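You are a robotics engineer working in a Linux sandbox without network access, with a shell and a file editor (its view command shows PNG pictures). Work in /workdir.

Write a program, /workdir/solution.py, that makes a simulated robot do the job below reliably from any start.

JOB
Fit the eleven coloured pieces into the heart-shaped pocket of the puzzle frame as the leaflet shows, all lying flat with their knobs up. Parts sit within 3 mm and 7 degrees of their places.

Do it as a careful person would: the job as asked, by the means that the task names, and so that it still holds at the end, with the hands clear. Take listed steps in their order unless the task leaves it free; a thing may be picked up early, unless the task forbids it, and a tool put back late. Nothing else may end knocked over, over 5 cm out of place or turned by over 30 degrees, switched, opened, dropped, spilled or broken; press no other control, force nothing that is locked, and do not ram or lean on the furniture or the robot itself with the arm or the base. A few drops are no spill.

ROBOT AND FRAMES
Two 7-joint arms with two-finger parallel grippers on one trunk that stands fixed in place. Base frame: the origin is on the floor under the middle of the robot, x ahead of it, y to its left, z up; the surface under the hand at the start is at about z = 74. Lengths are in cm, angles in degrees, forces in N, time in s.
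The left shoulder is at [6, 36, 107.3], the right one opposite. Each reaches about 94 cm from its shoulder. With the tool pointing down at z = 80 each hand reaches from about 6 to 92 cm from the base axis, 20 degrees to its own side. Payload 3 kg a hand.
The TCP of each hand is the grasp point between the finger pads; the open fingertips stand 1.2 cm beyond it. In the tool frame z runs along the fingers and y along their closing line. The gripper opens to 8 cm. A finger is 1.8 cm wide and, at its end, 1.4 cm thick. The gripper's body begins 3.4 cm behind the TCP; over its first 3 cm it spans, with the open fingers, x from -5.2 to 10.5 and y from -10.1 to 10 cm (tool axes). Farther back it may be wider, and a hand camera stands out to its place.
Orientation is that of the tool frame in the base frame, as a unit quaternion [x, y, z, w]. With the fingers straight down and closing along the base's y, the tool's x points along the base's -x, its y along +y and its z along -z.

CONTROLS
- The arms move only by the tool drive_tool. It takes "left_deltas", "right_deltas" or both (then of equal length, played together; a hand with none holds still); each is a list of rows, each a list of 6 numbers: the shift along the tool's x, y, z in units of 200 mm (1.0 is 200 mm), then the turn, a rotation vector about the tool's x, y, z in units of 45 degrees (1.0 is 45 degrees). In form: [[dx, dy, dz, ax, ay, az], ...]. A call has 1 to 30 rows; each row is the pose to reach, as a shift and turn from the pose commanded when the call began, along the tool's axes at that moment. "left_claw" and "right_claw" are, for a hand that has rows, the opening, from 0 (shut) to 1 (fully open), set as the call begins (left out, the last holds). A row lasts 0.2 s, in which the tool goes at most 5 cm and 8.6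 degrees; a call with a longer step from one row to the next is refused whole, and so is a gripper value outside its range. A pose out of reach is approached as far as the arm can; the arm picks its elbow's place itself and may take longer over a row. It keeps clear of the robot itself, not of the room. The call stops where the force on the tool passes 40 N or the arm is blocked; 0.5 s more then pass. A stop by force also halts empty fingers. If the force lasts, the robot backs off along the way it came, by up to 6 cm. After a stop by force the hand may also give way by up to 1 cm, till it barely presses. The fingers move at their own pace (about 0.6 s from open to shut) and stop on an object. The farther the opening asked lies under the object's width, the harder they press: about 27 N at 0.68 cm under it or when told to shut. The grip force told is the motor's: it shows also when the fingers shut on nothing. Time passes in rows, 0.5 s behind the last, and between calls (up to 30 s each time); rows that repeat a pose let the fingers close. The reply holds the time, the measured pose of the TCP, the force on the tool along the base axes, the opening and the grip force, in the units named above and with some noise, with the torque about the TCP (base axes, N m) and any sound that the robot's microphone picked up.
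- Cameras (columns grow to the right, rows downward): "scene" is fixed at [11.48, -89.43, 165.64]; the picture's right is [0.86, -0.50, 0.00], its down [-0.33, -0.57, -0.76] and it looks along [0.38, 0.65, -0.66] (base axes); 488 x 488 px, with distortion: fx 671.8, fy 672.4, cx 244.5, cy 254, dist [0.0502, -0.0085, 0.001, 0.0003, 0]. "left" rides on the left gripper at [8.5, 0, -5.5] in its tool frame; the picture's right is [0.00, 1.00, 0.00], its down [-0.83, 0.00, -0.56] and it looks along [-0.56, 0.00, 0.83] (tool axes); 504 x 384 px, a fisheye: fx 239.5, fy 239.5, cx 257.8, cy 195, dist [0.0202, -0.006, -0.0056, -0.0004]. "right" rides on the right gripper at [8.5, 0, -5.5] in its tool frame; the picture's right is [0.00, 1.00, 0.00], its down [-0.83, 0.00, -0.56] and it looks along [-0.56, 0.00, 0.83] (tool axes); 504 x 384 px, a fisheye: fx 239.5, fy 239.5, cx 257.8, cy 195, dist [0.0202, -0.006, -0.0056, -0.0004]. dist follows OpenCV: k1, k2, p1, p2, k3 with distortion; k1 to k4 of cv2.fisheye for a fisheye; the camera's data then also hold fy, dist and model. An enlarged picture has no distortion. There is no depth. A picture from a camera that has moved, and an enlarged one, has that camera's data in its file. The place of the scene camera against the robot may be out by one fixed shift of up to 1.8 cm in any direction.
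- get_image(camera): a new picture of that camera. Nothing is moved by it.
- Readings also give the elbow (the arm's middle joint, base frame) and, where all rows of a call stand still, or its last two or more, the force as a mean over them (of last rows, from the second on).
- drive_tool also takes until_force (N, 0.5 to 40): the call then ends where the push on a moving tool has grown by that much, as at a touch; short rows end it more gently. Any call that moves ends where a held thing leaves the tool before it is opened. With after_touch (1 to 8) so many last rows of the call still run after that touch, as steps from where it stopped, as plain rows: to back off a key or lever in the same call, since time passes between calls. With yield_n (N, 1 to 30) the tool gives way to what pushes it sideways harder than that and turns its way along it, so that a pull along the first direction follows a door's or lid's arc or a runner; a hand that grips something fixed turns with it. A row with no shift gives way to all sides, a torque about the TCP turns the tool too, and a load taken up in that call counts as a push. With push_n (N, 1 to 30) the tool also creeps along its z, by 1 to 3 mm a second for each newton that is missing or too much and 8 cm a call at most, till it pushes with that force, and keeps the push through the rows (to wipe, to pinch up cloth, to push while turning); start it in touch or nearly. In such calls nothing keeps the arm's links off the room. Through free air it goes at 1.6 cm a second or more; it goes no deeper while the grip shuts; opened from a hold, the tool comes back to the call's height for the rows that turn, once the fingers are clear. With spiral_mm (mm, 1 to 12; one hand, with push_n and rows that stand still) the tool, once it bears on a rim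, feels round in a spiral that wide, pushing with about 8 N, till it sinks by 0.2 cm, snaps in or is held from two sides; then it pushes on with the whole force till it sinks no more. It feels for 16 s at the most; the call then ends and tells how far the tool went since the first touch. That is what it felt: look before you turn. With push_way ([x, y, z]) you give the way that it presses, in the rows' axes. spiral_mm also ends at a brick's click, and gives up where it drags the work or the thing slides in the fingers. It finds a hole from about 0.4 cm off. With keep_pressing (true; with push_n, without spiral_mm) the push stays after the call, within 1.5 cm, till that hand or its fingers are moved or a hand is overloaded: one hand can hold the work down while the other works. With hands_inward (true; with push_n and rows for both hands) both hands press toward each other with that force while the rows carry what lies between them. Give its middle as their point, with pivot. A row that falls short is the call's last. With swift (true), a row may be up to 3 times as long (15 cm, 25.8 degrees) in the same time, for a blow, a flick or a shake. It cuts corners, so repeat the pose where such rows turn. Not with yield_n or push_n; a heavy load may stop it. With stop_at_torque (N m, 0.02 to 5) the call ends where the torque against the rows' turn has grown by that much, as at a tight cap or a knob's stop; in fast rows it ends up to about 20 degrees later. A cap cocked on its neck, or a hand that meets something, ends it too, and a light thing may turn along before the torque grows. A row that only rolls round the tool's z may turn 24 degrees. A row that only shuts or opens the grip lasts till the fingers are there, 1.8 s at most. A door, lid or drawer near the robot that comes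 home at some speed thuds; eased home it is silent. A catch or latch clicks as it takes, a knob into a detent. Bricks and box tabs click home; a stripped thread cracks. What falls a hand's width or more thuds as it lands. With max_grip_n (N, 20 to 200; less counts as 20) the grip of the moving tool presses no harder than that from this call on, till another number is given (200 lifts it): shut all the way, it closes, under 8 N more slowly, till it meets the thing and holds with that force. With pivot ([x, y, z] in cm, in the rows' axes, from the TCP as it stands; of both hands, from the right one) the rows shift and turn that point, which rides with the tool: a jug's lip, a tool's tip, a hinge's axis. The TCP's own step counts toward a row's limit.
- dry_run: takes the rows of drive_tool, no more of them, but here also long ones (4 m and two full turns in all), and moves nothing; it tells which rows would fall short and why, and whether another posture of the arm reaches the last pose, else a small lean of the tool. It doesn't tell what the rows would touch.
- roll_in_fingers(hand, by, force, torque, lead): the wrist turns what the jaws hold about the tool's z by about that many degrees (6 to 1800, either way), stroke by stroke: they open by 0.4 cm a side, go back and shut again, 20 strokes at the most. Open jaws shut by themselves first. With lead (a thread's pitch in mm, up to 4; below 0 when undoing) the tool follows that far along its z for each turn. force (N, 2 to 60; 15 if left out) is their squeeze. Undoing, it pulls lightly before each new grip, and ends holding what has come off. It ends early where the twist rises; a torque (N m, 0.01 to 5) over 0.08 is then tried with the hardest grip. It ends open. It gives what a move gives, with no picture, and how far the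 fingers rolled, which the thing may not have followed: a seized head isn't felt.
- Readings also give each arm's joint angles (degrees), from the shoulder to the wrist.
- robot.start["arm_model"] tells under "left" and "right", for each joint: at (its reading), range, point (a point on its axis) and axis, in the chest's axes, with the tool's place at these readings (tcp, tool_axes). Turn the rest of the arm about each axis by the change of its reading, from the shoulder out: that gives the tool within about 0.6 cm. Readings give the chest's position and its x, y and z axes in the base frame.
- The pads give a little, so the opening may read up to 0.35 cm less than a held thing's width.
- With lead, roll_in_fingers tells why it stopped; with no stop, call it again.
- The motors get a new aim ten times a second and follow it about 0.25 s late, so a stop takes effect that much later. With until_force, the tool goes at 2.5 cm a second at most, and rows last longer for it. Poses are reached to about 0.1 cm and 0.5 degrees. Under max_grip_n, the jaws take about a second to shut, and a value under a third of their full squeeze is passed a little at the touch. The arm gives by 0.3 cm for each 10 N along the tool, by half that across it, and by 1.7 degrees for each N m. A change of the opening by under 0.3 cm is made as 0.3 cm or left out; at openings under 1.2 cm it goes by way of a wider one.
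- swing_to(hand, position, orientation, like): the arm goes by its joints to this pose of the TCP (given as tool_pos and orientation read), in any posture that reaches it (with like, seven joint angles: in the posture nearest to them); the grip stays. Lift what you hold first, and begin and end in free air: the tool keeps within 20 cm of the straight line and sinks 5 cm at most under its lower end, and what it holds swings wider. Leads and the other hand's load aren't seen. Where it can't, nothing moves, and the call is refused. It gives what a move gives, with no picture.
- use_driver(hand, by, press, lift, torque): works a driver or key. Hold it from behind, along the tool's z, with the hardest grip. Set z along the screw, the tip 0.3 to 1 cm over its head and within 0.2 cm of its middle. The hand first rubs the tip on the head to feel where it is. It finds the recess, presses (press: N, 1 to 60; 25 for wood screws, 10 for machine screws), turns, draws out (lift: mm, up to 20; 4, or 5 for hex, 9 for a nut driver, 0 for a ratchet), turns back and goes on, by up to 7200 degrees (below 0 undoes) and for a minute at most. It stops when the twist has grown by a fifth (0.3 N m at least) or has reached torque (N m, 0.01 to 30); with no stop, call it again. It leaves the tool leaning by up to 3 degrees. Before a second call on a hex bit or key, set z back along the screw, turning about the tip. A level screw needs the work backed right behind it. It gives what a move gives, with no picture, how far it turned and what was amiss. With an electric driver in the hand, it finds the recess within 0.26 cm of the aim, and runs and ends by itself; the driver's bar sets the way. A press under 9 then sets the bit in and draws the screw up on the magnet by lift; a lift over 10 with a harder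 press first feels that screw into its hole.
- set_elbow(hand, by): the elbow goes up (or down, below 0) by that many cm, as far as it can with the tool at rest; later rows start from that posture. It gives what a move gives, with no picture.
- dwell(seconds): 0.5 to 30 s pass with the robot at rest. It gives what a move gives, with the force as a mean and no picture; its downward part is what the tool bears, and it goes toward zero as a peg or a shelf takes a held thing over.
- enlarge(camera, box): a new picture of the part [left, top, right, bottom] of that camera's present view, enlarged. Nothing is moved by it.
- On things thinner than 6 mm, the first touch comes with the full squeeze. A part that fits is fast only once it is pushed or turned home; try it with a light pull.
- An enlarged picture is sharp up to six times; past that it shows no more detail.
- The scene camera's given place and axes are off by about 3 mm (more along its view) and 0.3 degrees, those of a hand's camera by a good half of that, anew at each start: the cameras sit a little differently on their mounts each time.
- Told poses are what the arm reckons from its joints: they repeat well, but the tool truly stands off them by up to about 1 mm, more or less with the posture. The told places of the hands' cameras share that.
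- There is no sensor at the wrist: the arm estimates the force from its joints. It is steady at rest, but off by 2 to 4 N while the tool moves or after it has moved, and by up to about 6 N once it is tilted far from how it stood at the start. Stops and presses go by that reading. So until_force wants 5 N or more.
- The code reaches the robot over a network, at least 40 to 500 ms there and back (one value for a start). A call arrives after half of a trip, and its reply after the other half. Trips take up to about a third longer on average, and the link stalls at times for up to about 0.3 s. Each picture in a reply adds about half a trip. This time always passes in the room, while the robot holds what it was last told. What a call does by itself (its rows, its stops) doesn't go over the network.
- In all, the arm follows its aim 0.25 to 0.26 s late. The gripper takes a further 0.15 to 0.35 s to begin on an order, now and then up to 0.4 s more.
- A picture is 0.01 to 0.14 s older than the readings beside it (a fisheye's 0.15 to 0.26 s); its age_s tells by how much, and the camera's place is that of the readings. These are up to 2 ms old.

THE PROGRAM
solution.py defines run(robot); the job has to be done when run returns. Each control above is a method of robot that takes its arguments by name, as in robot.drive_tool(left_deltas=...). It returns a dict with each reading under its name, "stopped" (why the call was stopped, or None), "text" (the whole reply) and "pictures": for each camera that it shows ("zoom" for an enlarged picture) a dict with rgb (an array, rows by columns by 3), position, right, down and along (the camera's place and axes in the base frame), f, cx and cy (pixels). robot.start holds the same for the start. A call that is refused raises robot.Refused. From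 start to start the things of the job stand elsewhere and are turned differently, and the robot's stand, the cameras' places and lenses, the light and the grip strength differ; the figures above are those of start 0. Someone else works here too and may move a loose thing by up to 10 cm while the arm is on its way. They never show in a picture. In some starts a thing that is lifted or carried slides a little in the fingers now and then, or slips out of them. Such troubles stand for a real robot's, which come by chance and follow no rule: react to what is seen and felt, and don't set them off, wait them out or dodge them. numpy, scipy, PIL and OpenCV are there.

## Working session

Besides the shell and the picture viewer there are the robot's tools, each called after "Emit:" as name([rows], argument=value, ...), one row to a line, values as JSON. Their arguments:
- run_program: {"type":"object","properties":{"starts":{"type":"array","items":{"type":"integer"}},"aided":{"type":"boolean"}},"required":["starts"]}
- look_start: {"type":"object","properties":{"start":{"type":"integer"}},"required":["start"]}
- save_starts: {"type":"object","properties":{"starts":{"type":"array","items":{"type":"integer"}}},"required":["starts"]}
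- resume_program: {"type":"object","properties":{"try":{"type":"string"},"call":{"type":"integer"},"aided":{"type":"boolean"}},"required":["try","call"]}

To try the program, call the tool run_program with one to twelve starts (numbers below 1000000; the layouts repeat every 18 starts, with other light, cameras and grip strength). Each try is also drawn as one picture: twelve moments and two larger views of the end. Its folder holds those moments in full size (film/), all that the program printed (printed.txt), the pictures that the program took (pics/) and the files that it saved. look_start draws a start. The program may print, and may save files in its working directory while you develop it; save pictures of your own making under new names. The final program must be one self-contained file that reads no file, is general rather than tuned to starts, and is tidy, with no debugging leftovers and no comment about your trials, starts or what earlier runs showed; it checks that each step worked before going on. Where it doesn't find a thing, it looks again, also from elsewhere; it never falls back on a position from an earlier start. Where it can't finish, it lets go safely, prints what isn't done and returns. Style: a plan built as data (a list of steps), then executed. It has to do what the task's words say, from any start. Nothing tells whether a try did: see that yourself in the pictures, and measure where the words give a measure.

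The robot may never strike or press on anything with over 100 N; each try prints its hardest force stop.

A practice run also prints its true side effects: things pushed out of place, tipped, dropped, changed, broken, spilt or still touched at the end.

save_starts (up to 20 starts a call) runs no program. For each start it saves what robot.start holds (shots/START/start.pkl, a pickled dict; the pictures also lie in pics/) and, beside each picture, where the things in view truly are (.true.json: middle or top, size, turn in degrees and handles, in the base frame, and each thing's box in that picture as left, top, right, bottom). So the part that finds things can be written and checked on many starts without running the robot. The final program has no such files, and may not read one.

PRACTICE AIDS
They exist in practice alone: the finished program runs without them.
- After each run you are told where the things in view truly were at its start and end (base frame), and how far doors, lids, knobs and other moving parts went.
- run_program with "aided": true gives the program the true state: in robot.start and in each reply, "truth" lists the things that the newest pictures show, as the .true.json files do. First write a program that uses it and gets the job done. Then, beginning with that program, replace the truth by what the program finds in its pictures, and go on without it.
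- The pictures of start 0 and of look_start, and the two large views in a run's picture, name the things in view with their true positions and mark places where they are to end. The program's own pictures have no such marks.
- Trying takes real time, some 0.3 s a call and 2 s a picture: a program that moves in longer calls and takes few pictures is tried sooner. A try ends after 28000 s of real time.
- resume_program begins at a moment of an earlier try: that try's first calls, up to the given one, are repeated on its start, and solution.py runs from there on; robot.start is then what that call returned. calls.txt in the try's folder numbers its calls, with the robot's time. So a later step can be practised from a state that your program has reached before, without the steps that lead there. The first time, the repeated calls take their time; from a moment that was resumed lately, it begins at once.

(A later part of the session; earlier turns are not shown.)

Emit:
run_program(starts=[70,73,104,108], aided=true)

```text
start 70: the program ran to its end; ended at 739 s after 468 calls; force stops 0; side effects: none; picture: runs/030_start70/film.png
truly, at the start (base frame, cm): puzzle frame middle [63.9, -10.9, 74.9], turned -92.0 degrees; puzzle piece middle [92.4, 18.7, 75.5], turned 121.0 degrees; puzzle piece middle [80.0, -38.6, 75.5], turned -178.0 degrees; puzzle piece middle [56.1, 5.4, 75.5], turned 41.0 degrees; puzzle piece middle [70.0, -31.1, 75.5], turned -178.0 degrees; puzzle piece middle [78.1, -30.1, 75.5], turned -109.0 degrees; puzzle piece middle [59.7, -34.7, 75.5], turned -77.0 degrees; puzzle piece middle [47.6, -2.8, 75.5], turned 114.0 degrees; puzzle piece middle [41.5, -34.7, 75.5], turned 141.0 degrees; puzzle piece middle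 [57.0, 20.0, 75.5], turned -169.0 degrees; puzzle piece middle [77.9, 13.2, 75.5], turned -179.0 degrees; puzzle piece middle [64.8, 9.6, 75.5], turned -80.0 degrees
truly, at the end (base frame, cm): puzzle frame middle [63.9, -10.9, 74.9], turned -92.0 degrees; puzzle piece middle [69.4, -8.8, 76.6], turned -92.0 degrees; puzzle piece middle [69.0, -13.5, 76.6], turned -92.0 degrees; puzzle piece middle [69.8, -4.9, 76.6], turned -92.0 degrees; puzzle piece middle [68.3, -17.5, 76.6], turned -92.0 degrees; puzzle piece middle [65.4, -4.9, 76.6], turned -92.0 degrees; puzzle piece middle [65.1, -15.8, 76.6], turned -91.0 degrees; puzzle piece middle [65.6, -10.1, 76.6], turned -92.0 degrees; puzzle piece middle [62.2, -7.0, 76.6], turned -92.0 degrees; puzzle piece middle [61.3, -14.9, 76.6], turned -91.0 degrees; puzzle piece middle [62.3, -11.2, 76.6], turned -92.0 degrees; puzzle piece middle [58.6, -10.4, 76.6], turned -92.0 degrees
fit blue: not seen lying flat and in place: blue
fit orange: not seen lying flat and in place: orange
brown: 0.8 mm and 0.0 degrees off
blue: 0.9 mm and 0.1 degrees off
black: 1.4 mm and 0.2 degrees off
pink: 0.3 mm and 0.9 degrees off
orange: 0.8 mm and 0.0 degrees off
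white: 0.8 mm and 0.2 degrees off
green: 1.1 mm and 0.6 degrees off
purple: 1.0 mm and 0.2 degrees off
teal: 0.7 mm and 0.9 degrees off
yellow: 0.5 mm and 0.1 degrees off
red: 0.8 mm and 1.3 degrees off
All eleven pieces lie in their places.
real 1034 s, cpu 114 s {'clock': 739.4, 'n': 468, 'elbowleft': 37.3, 'lowleft': 105.2, 'elbowright': 38.9, 'lowright': 116.6, 'share': 0.9}

start 73: the program ran to its end; ended at 1188 s after 650 calls; force stops 0; side effects: none; picture: runs/030_start73/film.png
truly, at the start (base frame, cm): puzzle frame middle [66.7, -0.3, 74.9], turned -91.0 degrees; puzzle piece middle [62.8, 30.3, 75.5], turned 155.0 degrees; puzzle piece middle [76.0, -22.7, 75.5], turned -117.0 degrees; puzzle piece middle [51.0, 1.3, 75.5], turned 152.0 degrees; puzzle piece middle [69.7, -36.5, 75.5], turned 14.0 degrees; puzzle piece middle [57.9, -39.7, 75.5], turned 96.0 degrees; puzzle piece middle [62.5, -23.7, 75.5], turned -47.0 degrees; puzzle piece middle [66.5, 20.1, 75.5], turned -158.0 degrees; puzzle piece middle [48.4, -23.5, 75.5], turned 133.0 degrees; puzzle piece middle [75.2, 34.3, 75.5], turned 90.0 degrees; puzzle piece middle [39.4, 27.9, 75.5], turned 14.0 degrees; puzzle piece middle [75.5, 19.3, 75.5], turned -40.0 degrees
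truly, at the end (base frame, cm): puzzle frame middle [66.7, -0.3, 74.9], turned -91.0 degrees; puzzle piece middle [72.3, 1.8, 76.6], turned -90.0 degrees; puzzle piece middle [71.9, -2.8, 76.6], turned -89.0 degrees; puzzle piece middle [72.5, 5.9, 76.6], turned -90.0 degrees; puzzle piece middle [71.5, -6.8, 76.6], turned -90.0 degrees; puzzle piece middle [68.1, 5.6, 76.6], turned -90.0 degrees; puzzle piece middle [68.0, -5.2, 76.6], turned -91.0 degrees; puzzle piece middle [68.4, 0.5, 76.6], turned -90.0 degrees; puzzle piece middle [64.9, 3.5, 76.6], turned -90.0 degrees; puzzle piece middle [64.2, -4.4, 76.6], turned -91.0 degrees; puzzle piece middle [65.1, -0.7, 76.6], turned -90.0 degrees; puzzle piece middle [61.4, 0.0, 76.6], turned -91.0 degrees
fit blue: not seen lying flat and in place: blue
fit pink: not seen lying flat and in place: pink
fit orange: not seen lying flat and in place: orange
fit teal: the left hand stopped short: stopped in row 7 (left hand): the held thing left the tool; the commanded pose is now the measured one
fit red: not seen lying flat and in place: red
brown: 0.6 mm and 0.0 degrees off
blue: 0.9 mm and 0.5 degrees off
black: 1.3 mm and 0.8 degrees off
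pink: 0.8 mm and 0.1 degrees off
orange: 0.8 mm and 0.2 degrees off
white: 0.9 mm and 0.5 degrees off
green: 1.4 mm and 0.3 degrees off
purple: 0.9 mm and 1.2 degrees off
teal: 1.1 mm and 1.5 degrees off
yellow: 0.6 mm and 1.5 degrees off
red: 0.3 mm and 0.6 degrees off
All eleven pieces lie in their places.
real 1626 s, cpu 235 s {'clock': 1188.2, 'n': 650, 'elbowleft': 37.3, 'lowleft': 117.2, 'elbowright': 37.2, 'lowright': 116.4, 'share': 1.0}

start 104: the program ran to its end; ended at 799 s after 511 calls; force stops 0; side effects: none; picture: runs/030_start104/film.png
truly, at the start (base frame, cm): puzzle frame middle [69.4, -12.0, 74.9], turned -77.0 degrees; puzzle piece middle [75.8, 5.5, 75.5], turned 114.0 degrees; puzzle piece middle [57.0, -44.5, 75.5], turned -107.0 degrees; puzzle piece middle [83.0, 10.3, 75.5], turned 93.0 degrees; puzzle piece middle [71.9, -30.0, 75.5], turned -104.0 degrees; puzzle piece middle [81.7, -29.6, 75.5], turned -9.0 degrees; puzzle piece middle [49.1, -28.4, 75.5], turned 178.0 degrees; puzzle piece middle [61.2, 32.9, 75.5], turned 104.0 degrees; puzzle piece middle [86.5, -40.8, 75.5], turned 137.0 degrees; puzzle piece middle [74.1, 16.7, 75.5], turned -18.0 degrees; puzzle piece middle [77.2, 33.7, 75.5], turned 168.0 degrees; puzzle piece middle [43.8, 21.1, 75.5], turned -87.0 degrees
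truly, at the end (base frame, cm): puzzle frame middle [69.4, -12.0, 74.9], turned -77.0 degrees; puzzle piece middle [74.2, -8.5, 76.6], turned -76.0 degrees; puzzle piece middle [74.9, -13.2, 76.6], turned -78.0 degrees; puzzle piece middle [73.6, -4.6, 76.6], turned -76.0 degrees; puzzle piece middle [75.5, -17.2, 76.6], turned -78.0 degrees; puzzle piece middle [69.3, -5.9, 76.6], turned -77.0 degrees; puzzle piece middle [71.9, -16.5, 76.6], turned -78.0 degrees; puzzle piece middle [70.8, -10.8, 76.6], turned -76.0 degrees; puzzle piece middle [66.7, -8.7, 76.6], turned -77.0 degrees; puzzle piece middle [67.9, -16.6, 76.6], turned -78.0 degrees; puzzle piece middle [68.0, -12.7, 76.6], turned -77.0 degrees; puzzle piece middle [64.2, -12.9, 76.6], turned -77.0 degrees
fit blue: not seen lying flat and in place: blue
fit orange: not seen lying flat and in place: orange
fit purple: not seen lying flat and in place: purple
brown: 0.5 mm and 0.1 degrees off
blue: 0.7 mm and 0.0 degrees off
black: 0.6 mm and 0.3 degrees off
pink: 0.3 mm and 1.3 degrees off
orange: 0.7 mm and 0.2 degrees off
white: 0.4 mm and 1.1 degrees off
green: 0.3 mm and 1.7 degrees off
purple: 0.4 mm and 1.4 degrees off
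teal: 0.7 mm and 1.0 degrees off
yellow: 0.9 mm and 1.3 degrees off
red: 1.0 mm and 0.5 degrees off
All eleven pieces lie in their places.
real 1115 s, cpu 137 s {'clock': 799.0, 'n': 511, 'elbowleft': 37.5, 'lowleft': 105.4, 'elbowright': 38.7, 'lowright': 106.8, 'share': 0.9}

start 108: the program ran to its end; ended at 977 s after 569 calls; force stops 0; side effects: none; picture: runs/030_start108/film.png
truly, at the start (base frame, cm): puzzle frame middle [64.6, 5.7, 74.9], turned -95.0 degrees; puzzle piece middle [83.7, 21.2, 75.5], turned -160.0 degrees; puzzle piece middle [62.2, -15.5, 75.5], turned -19.0 degrees; puzzle piece middle [44.7, 11.5, 75.5], turned -172.0 degrees; puzzle piece middle [75.1, -14.9, 75.5], turned -150.0 degrees; puzzle piece middle [45.1, -16.7, 75.5], turned 58.0 degrees; puzzle piece middle [77.4, -25.3, 75.5], turned -84.0 degrees; puzzle piece middle [40.1, 27.8, 75.5], turned 147.0 degrees; puzzle piece middle [56.2, -31.4, 75.5], turned 75.0 degrees; puzzle piece middle [39.4, 19.3, 75.5], turned -161.0 degrees; puzzle piece middle [54.6, 38.2, 75.5], turned -162.0 degrees; puzzle piece middle [58.8, 26.6, 75.5], turned -81.0 degrees
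truly, at the end (base frame, cm): puzzle frame middle [64.6, 5.7, 74.9], turned -95.0 degrees; puzzle piece middle [70.2, 7.4, 76.6], turned -95.0 degrees; puzzle piece middle [69.5, 2.8, 76.6], turned -95.0 degrees; puzzle piece middle [70.8, 11.3, 76.6], turned -95.0 degrees; puzzle piece middle [68.8, -1.2, 76.6], turned -95.0 degrees; puzzle piece middle [66.4, 11.5, 76.6], turned -95.0 degrees; puzzle piece middle [65.6, 0.6, 76.6], turned -95.0 degrees; puzzle piece middle [66.2, 6.3, 76.6], turned -95.0 degrees; puzzle piece middle [63.0, 9.6, 76.6], turned -95.0 degrees; puzzle piece middle [61.8, 1.7, 76.6], turned -95.0 degrees; puzzle piece middle [62.9, 5.3, 76.6], turned -95.0 degrees; puzzle piece middle [59.3, 6.4, 76.6], turned -95.0 degrees
fit blue: not seen lying flat and in place: blue
fit orange: not seen lying flat and in place: orange
fit purple: not seen lying flat and in place: purple
check: not seen lying flat and in place: yellow
brown: 0.8 mm and 0.0 degrees off
blue: 1.1 mm and 0.1 degrees off
black: 1.5 mm and 0.1 degrees off
pink: 0.4 mm and 0.3 degrees off
orange: 0.5 mm and 0.0 degrees off
white: 1.3 mm and 0.3 degrees off
green: 1.2 mm and 0.3 degrees off
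purple: 0.6 mm and 0.2 degrees off
teal: 0.5 mm and 0.3 degrees off
red: 0.6 mm and 0.5 degrees off
yellow: 1.1 mm and 0.0 degrees off
All eleven pieces lie in their places.
real 1364 s, cpu 195 s {'clock': 976.6, 'n': 569, 'elbowleft': 40.2, 'lowleft': 108.4, 'elbowright': 37.5, 'lowright': 115.9, 'share': 1.0}
```

```bash
cd /workdir; cp dev/good_028.py solution.py; for d in runs/030*; do echo == $d; grep "EDGE\|TRUTH\|MISHAP" $d/trace.txt | grep -v "True, 'one view flat', np.True_) \[\]" | grep -v "True, 'one view flat', True) \[\]" | cut -c1-170; done
```

```text
== runs/030_start104
 119.5 EDGE blue
 122.0 TRUTH ('blue', False, 'one view flat', np.False_) [([4.5, 5.0], 77.1, 15)]
 129.6 TRUTH ('blue', False, 'one view flat', np.False_) [([4.5, 5.0], 77.1, 15)]
 134.8 TRUTH ('blue', True, 'one view flat', np.False_) [([4.5, 5.0], 77.1, 15)]
 134.8 #96 MISHAP not seen lying flat and in place: blue
 302.8 EDGE pink
 331.2 EDGE orange
 334.1 TRUTH ('orange', False, 'one view flat', np.False_) [([5.2, 4.8], 77.1, 12)]
 337.9 TRUTH ('orange', False, 'one view flat', np.False_) [([5.2, 4.8], 77.1, 12)]
 343.2 TRUTH ('orange', False, 'one view flat', np.False_) [([5.2, 4.8], 77.1, 12)]
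 349.3 TRUTH ('orange', True, 'one view flat', np.False_) [([5.2, 4.8], 77.1, 12)]
 349.3 #232 MISHAP not seen lying flat and in place: orange
 556.0 EDGE purple
 558.5 TRUTH ('purple', False, 'one view flat', np.True_) [([4.3, 6.3], 77.0, 13)]
 567.7 TRUTH ('purple', True, 'one view flat', np.False_) [([4.3, 6.3], 77.0, 13)]
 574.6 TRUTH ('purple', True, 'one view flat', np.True_) [([4.3, 6.3], 77.0, 13)]
 574.6 #375 MISHAP not seen lying flat and in place: purple
 750.6 EDGE yellow
 779.3 EDGE red
== runs/030_start108
 128.2 EDGE blue
 131.1 TRUTH ('blue', True, 'one view flat', np.False_) [([4.5, 5.0], 77.1, 15)]
 133.4 TRUTH ('blue', True, 'one view flat', np.False_) [([4.5, 5.0], 77.1, 15)]
 138.4 TRUTH ('blue', True, 'one view flat', np.True_) [([4.5, 5.0], 77.1, 15)]
 138.4 #96 MISHAP not seen lying flat and in place: blue
 316.8 EDGE pink
 351.5 EDGE orange
 354.4 TRUTH ('orange', False, 'one view flat', np.False_) [([5.2, 4.8], 77.1, 12)]
 358.0 TRUTH ('orange', True, 'one view flat', np.False_) [([5.2, 4.8], 77.1, 12)]
 365.4 TRUTH ('orange', False, 'one view flat', np.False_) [([5.2, 4.8], 77.1, 12)]
 365.4 #229 MISHAP not seen lying flat and in place: orange
 587.4 EDGE purple
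 590.3 TRUTH ('purple', False, 'one view flat', np.True_) [([4.3, 6.3], 77.0, 13)]
 592.7 TRUTH ('purple', True, 'one view flat', np.True_) [([4.3, 6.3], 77.0, 13)]
 597.8 TRUTH ('purple', False, 'one view flat', np.False_) [([4.3, 6.3], 77.0, 13)]
 597.8 #371 MISHAP not seen lying flat and in place: purple
 789.9 EDGE yellow
 792.6 TRUTH ('yellow', True, 'one view flat', np.True_) [([4.7, 5.7], 77.1, 13)]
 821.3 EDGE red
 824.3 TRUTH ('red', True, 'one view flat', np.True_) [([4.7, 5.7], 77.0, 11)]
 826.9 TRUTH ('red', True, 'one view flat', np.True_) [([4.7, 5.7], 77.0, 11)]
 832.8 TRUTH ('red', True, 'one view flat', np.True_) [([4.7, 5.7], 77.0, 11)]
 832.8 #504 MISHAP not seen lying flat and in place: yellow
== runs/030_start70
 124.6 EDGE blue
 127.5 TRUTH ('blue', False, 'one view flat', np.False_) [([4.5, 5.0], 77.1, 15)]
 129.7 TRUTH ('blue', False, 'one view flat', np.True_) [([4.5, 5.0], 77.1, 15)]
 135.1 TRUTH ('blue', False, 'one view flat', np.False_) [([4.5, 5.0], 77.1, 15)]
 139.1 TRUTH ('blue', False, 'one view flat', np.False_) [([4.5, 5.0], 77.1, 15)]
 146.2 TRUTH ('blue', False, 'one view flat', np.False_) [([4.5, 5.0], 77.1, 15)]
 146.2 #102 MISHAP not seen lying flat and in place: blue
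 314.8 EDGE pink
 343.7 EDGE orange
 346.6 TRUTH ('orange', False, 'one view flat', np.False_) [([5.2, 4.8], 77.1, 12)]
 351.5 TRUTH ('orange', False, 'one view flat', np.False_) [([5.2, 4.8], 77.1, 12)]
 358.9 TRUTH ('orange', False, 'one view flat', np.False_) [([5.2, 4.8], 77.1, 12)]
 363.8 TRUTH ('orange', True, 'one view flat', np.True_) [([5.2, 4.8], 77.1, 12)]
 363.8 #234 MISHAP not seen lying flat and in place: orange
 584.9 EDGE purple
 645.6 EDGE yellow
 720.8 EDGE red
== runs/030_start73
 136.9 EDGE blue
 139.9 TRUTH ('blue', False, 'one view flat', np.False_) [([4.5, 5.0], 77.1, 15)]
 142.6 TRUTH ('blue', False, 'one view flat', np.True_) [([4.5, 5.0], 77.1, 15)]
 148.3 TRUTH ('blue', False, 'one view flat', np.False_) [([4.5, 5.0], 77.1, 15)]
 154.9 TRUTH ('blue', True, 'one view flat', np.False_) [([4.5, 5.0], 77.1, 15)]
 154.9 #101 MISHAP not seen lying flat and in place: blue
 336.3 EDGE pink
 339.3 TRUTH ('pink', True, 'one view flat', np.True_) [([4.2, 4.8], 77.3, 16)]
 341.9 TRUTH ('pink', True, 'one view flat', np.True_) [([4.2, 4.8], 77.3, 16)]
 347.5 TRUTH ('pink', True, 'one view flat', np.True_) [([4.2, 4.8], 77.3, 16)]
 347.5 #210 MISHAP not seen lying flat and in place: pink
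 500.3 EDGE orange
 503.3 TRUTH ('orange', False, 'one view flat', np.False_) [([5.2, 4.8], 77.1, 12)]
 505.9 TRUTH ('orange', False, 'one view flat', np.False_) [([5.2, 4.8], 77.1, 12)]
 511.7 TRUTH ('orange', False, 'one view flat', np.False_) [([5.2, 4.8], 77.1, 12)]
 517.2 TRUTH ('orange', False, 'one view flat', np.False_) [([5.2, 4.8], 77.1, 12)]
 524.7 TRUTH ('orange', True, 'one view flat', np.False_) [([5.2, 4.8], 77.1, 12)]
 524.7 #299 MISHAP not seen lying flat and in place: orange
 748.8 EDGE purple
 774.0 #441 MISHAP the left hand stopped short: stopped in row 7 (left hand): the held thing left the tool; the commanded pose is now the measured one
 952.9 EDGE yellow
 986.6 EDGE red
 989.9 TRUTH ('red', False, 'one view flat', np.False_) [([4.4, 5.1], 77.4, 19)]
 996.9 TRUTH ('red', True, 'one view flat', np.False_) [([4.4, 5.1], 77.4, 19)]
1003.7 TRUTH ('red', False, 'one view flat', np.False_) [([4.4, 5.1], 77.4, 19)]
1003.7 #554 MISHAP not seen lying flat and in place: red
```

```bash
cd /workdir && cat dev/build.sh && dev/build.sh final && wc -l solution.py && awk 'length>100' solution.py | head && md5sum solution.py dev/good_028.py && python3 -c "import ast;ast.parse(open('solution.py').read())"
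```

```text
#!/bin/bash
# build.sh [final|drop]
cd /workdir/src
if [ "$1" = final ]; then cat [a-y]_*.py > ../solution.py; else cat [a-z]_*.py > ../solution.py; fi
if [ -n "$1" ] && [ "$1" != final ]; then cat ../dev/$1_hook.py >> ../solution.py; fi
python3 -m py_compile ../solution.py && rm -rf ../__pycache__
1692 solution.py
d4e5fac79af037a9ff9c40922ce711a4  solution.py
464cb79fc49fbafcbac47e70eec29173  dev/good_028.py
```

```bash
cd /workdir && diff dev/good_028.py <(cat src/a_data.py src/b_geom.py src/c_vision.py src/d_survey.py src/e_arm.py src/f_world.py src/g_job.py) | head -400
```

```text
88a89
> FLOOR_COLOUR = (0.58, 0.59, 0.66)
840a842,846
> def is_dark(name):
>     """Whether a piece is as dark as the gaps between the pieces."""
>     return max(PIECES[name].colour) < 0.3
> 
> 
991,992c997,998
<     def refine(self, view, name, body, spread, reaches, held=None):
<         """A body's pose fitted to a view, and the share of its visible edges that fit."""
---
>     def clear_edges(self, view, name, body, held=None):
>         """The visible edges of a body, but for those where a dark, seated piece borders a gap."""
993a1000,1008
>         if name in self.seated and is_dark(name):
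>             for other in self.seated.keys() - {name}:
>                 points = carry(self.seated[name], edges.points)[:, :2]
>                 edges = edges.only(depth_in(outline_of(other, self.seated[other]), points) < -0.4)
>         return edges
> 
>     def refine(self, view, name, body, spread, reaches, held=None):
>         """A body's pose fitted to a view, and the share of its clear edges that fit."""
>         edges = self.clear_edges(view, name, body, held)
999c1014
<         """Whether a seated piece is as dark as the gaps round it and hemmed in by others."""
---
>         """Whether a seated piece is dark and hemmed in, so that only its neighbours place it."""
1003c1018
<         return max(PIECES[name].colour) < 0.3 and np.less(gaps, 0.5).sum() >= 4
---
>         return is_dark(name) and np.less(gaps, 0.5).sum() >= 4
1011c1026
<             return body, self.refine(view, name, body, (0.05, 0.05, 0, 0.6), (6, 6), held)[1]
---
>             return body, 1.0
1015a1031,1055
>     def present(self, view, names, held):
>         """These seated pieces, less those whose places clearly show the floor's colour."""
>         shades = {}
>         for name in names:
>             body = self.frame @ self.seated[name]
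>             face = at_height(0.8 * self.edges_of(view, name, body, held).points[:, :2], THICKNESS)
>             shades[name] = np.median(view.colours(view.pixels(face, body)), axis=0)
> 
>         def unlikeness(name, colour):
>             light = np.median([(shades[each] + 1) / PIECES[each].colour for each in names], axis=0)
>             return norm(colour_change(shades[name] / light, colour))
> 
>         return [name for name in names
>                 if unlikeness(name, PIECES[name].colour) < 1.5 * unlikeness(name, FLOOR_COLOUR)]
> 
>     def lies_flat(self, name, views, frames):
>         """Whether a seated piece is down on the floor, by views and the frame's pose in each."""
>         if self.is_blurred(name):
>             return True
>         bodies = np.array(frames) @ self.seated[name]
>         edges = [self.clear_edges(view, name, body) for view, body in zip(views, bodies)]
>         change, _ = fit_edges(views, edges, lambda numbers: bodies @ pose(*numbers),
>                               (0.2, 0.2, 0.3, 2, 5, 5), (12, 8, 5, 3, 2))
>         return carry(pose(*change), corners_of(name))[:, 2].max() < THICKNESS + 0.5
> 
1279c1319
<         """Measure the frame and the pieces in it anew; gives those that are seen to lie flat."""
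---
>         """Measure the frame and the pieces in it anew; gives those that are seen there."""
1292c1332
<         return seen
---
>         return world.present(view, seen, held)
1295,1296c1335,1339
<         """Look into the pocket from two sides; gives the error of each piece in it."""
<         world = self.world
---
>         """Look into the pocket from two sides or more; gives the error of each piece in it.
> 
>         Pieces that aren't seen lying flat and in place are struck from the list of seated ones.
>         """
>         world, views, frames = self.world, [], []
1298c1341
<         for _ in range(2):
---
>         while len(views) < (2 if all(errors.values()) else 4):
1303a1347,1348
>             views.append(view)
>             frames.append(world.frame)
1305,1306c1350,1355
<         self.reject([name for name in world.seated
<                      if name not in errors or not acceptable(errors[name])])
---
>         amiss = [name for name in world.seated if name not in errors
>                  or not acceptable(errors[name]) or not world.lies_flat(name, views, frames)]
>         for name in amiss:
>             self.last_seen[name] = (world.frame @ world.seated.pop(name))[:2, 3]
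>         if amiss:
>             raise Mishap("not seen lying flat and in place: " + ", ".join(amiss))
1309,1315d1357
<     def reject(self, names):
<         """Strike pieces from the list of those in their places."""
<         for name in names:
<             self.last_seen[name] = (self.world.frame @ self.world.seated.pop(name))[:2, 3]
<         if names:
<             raise Mishap("not seen lying flat and in place: " + ", ".join(names))
< 
1569c1611
<                     self.reject([name])
---
>                     self.review()
```

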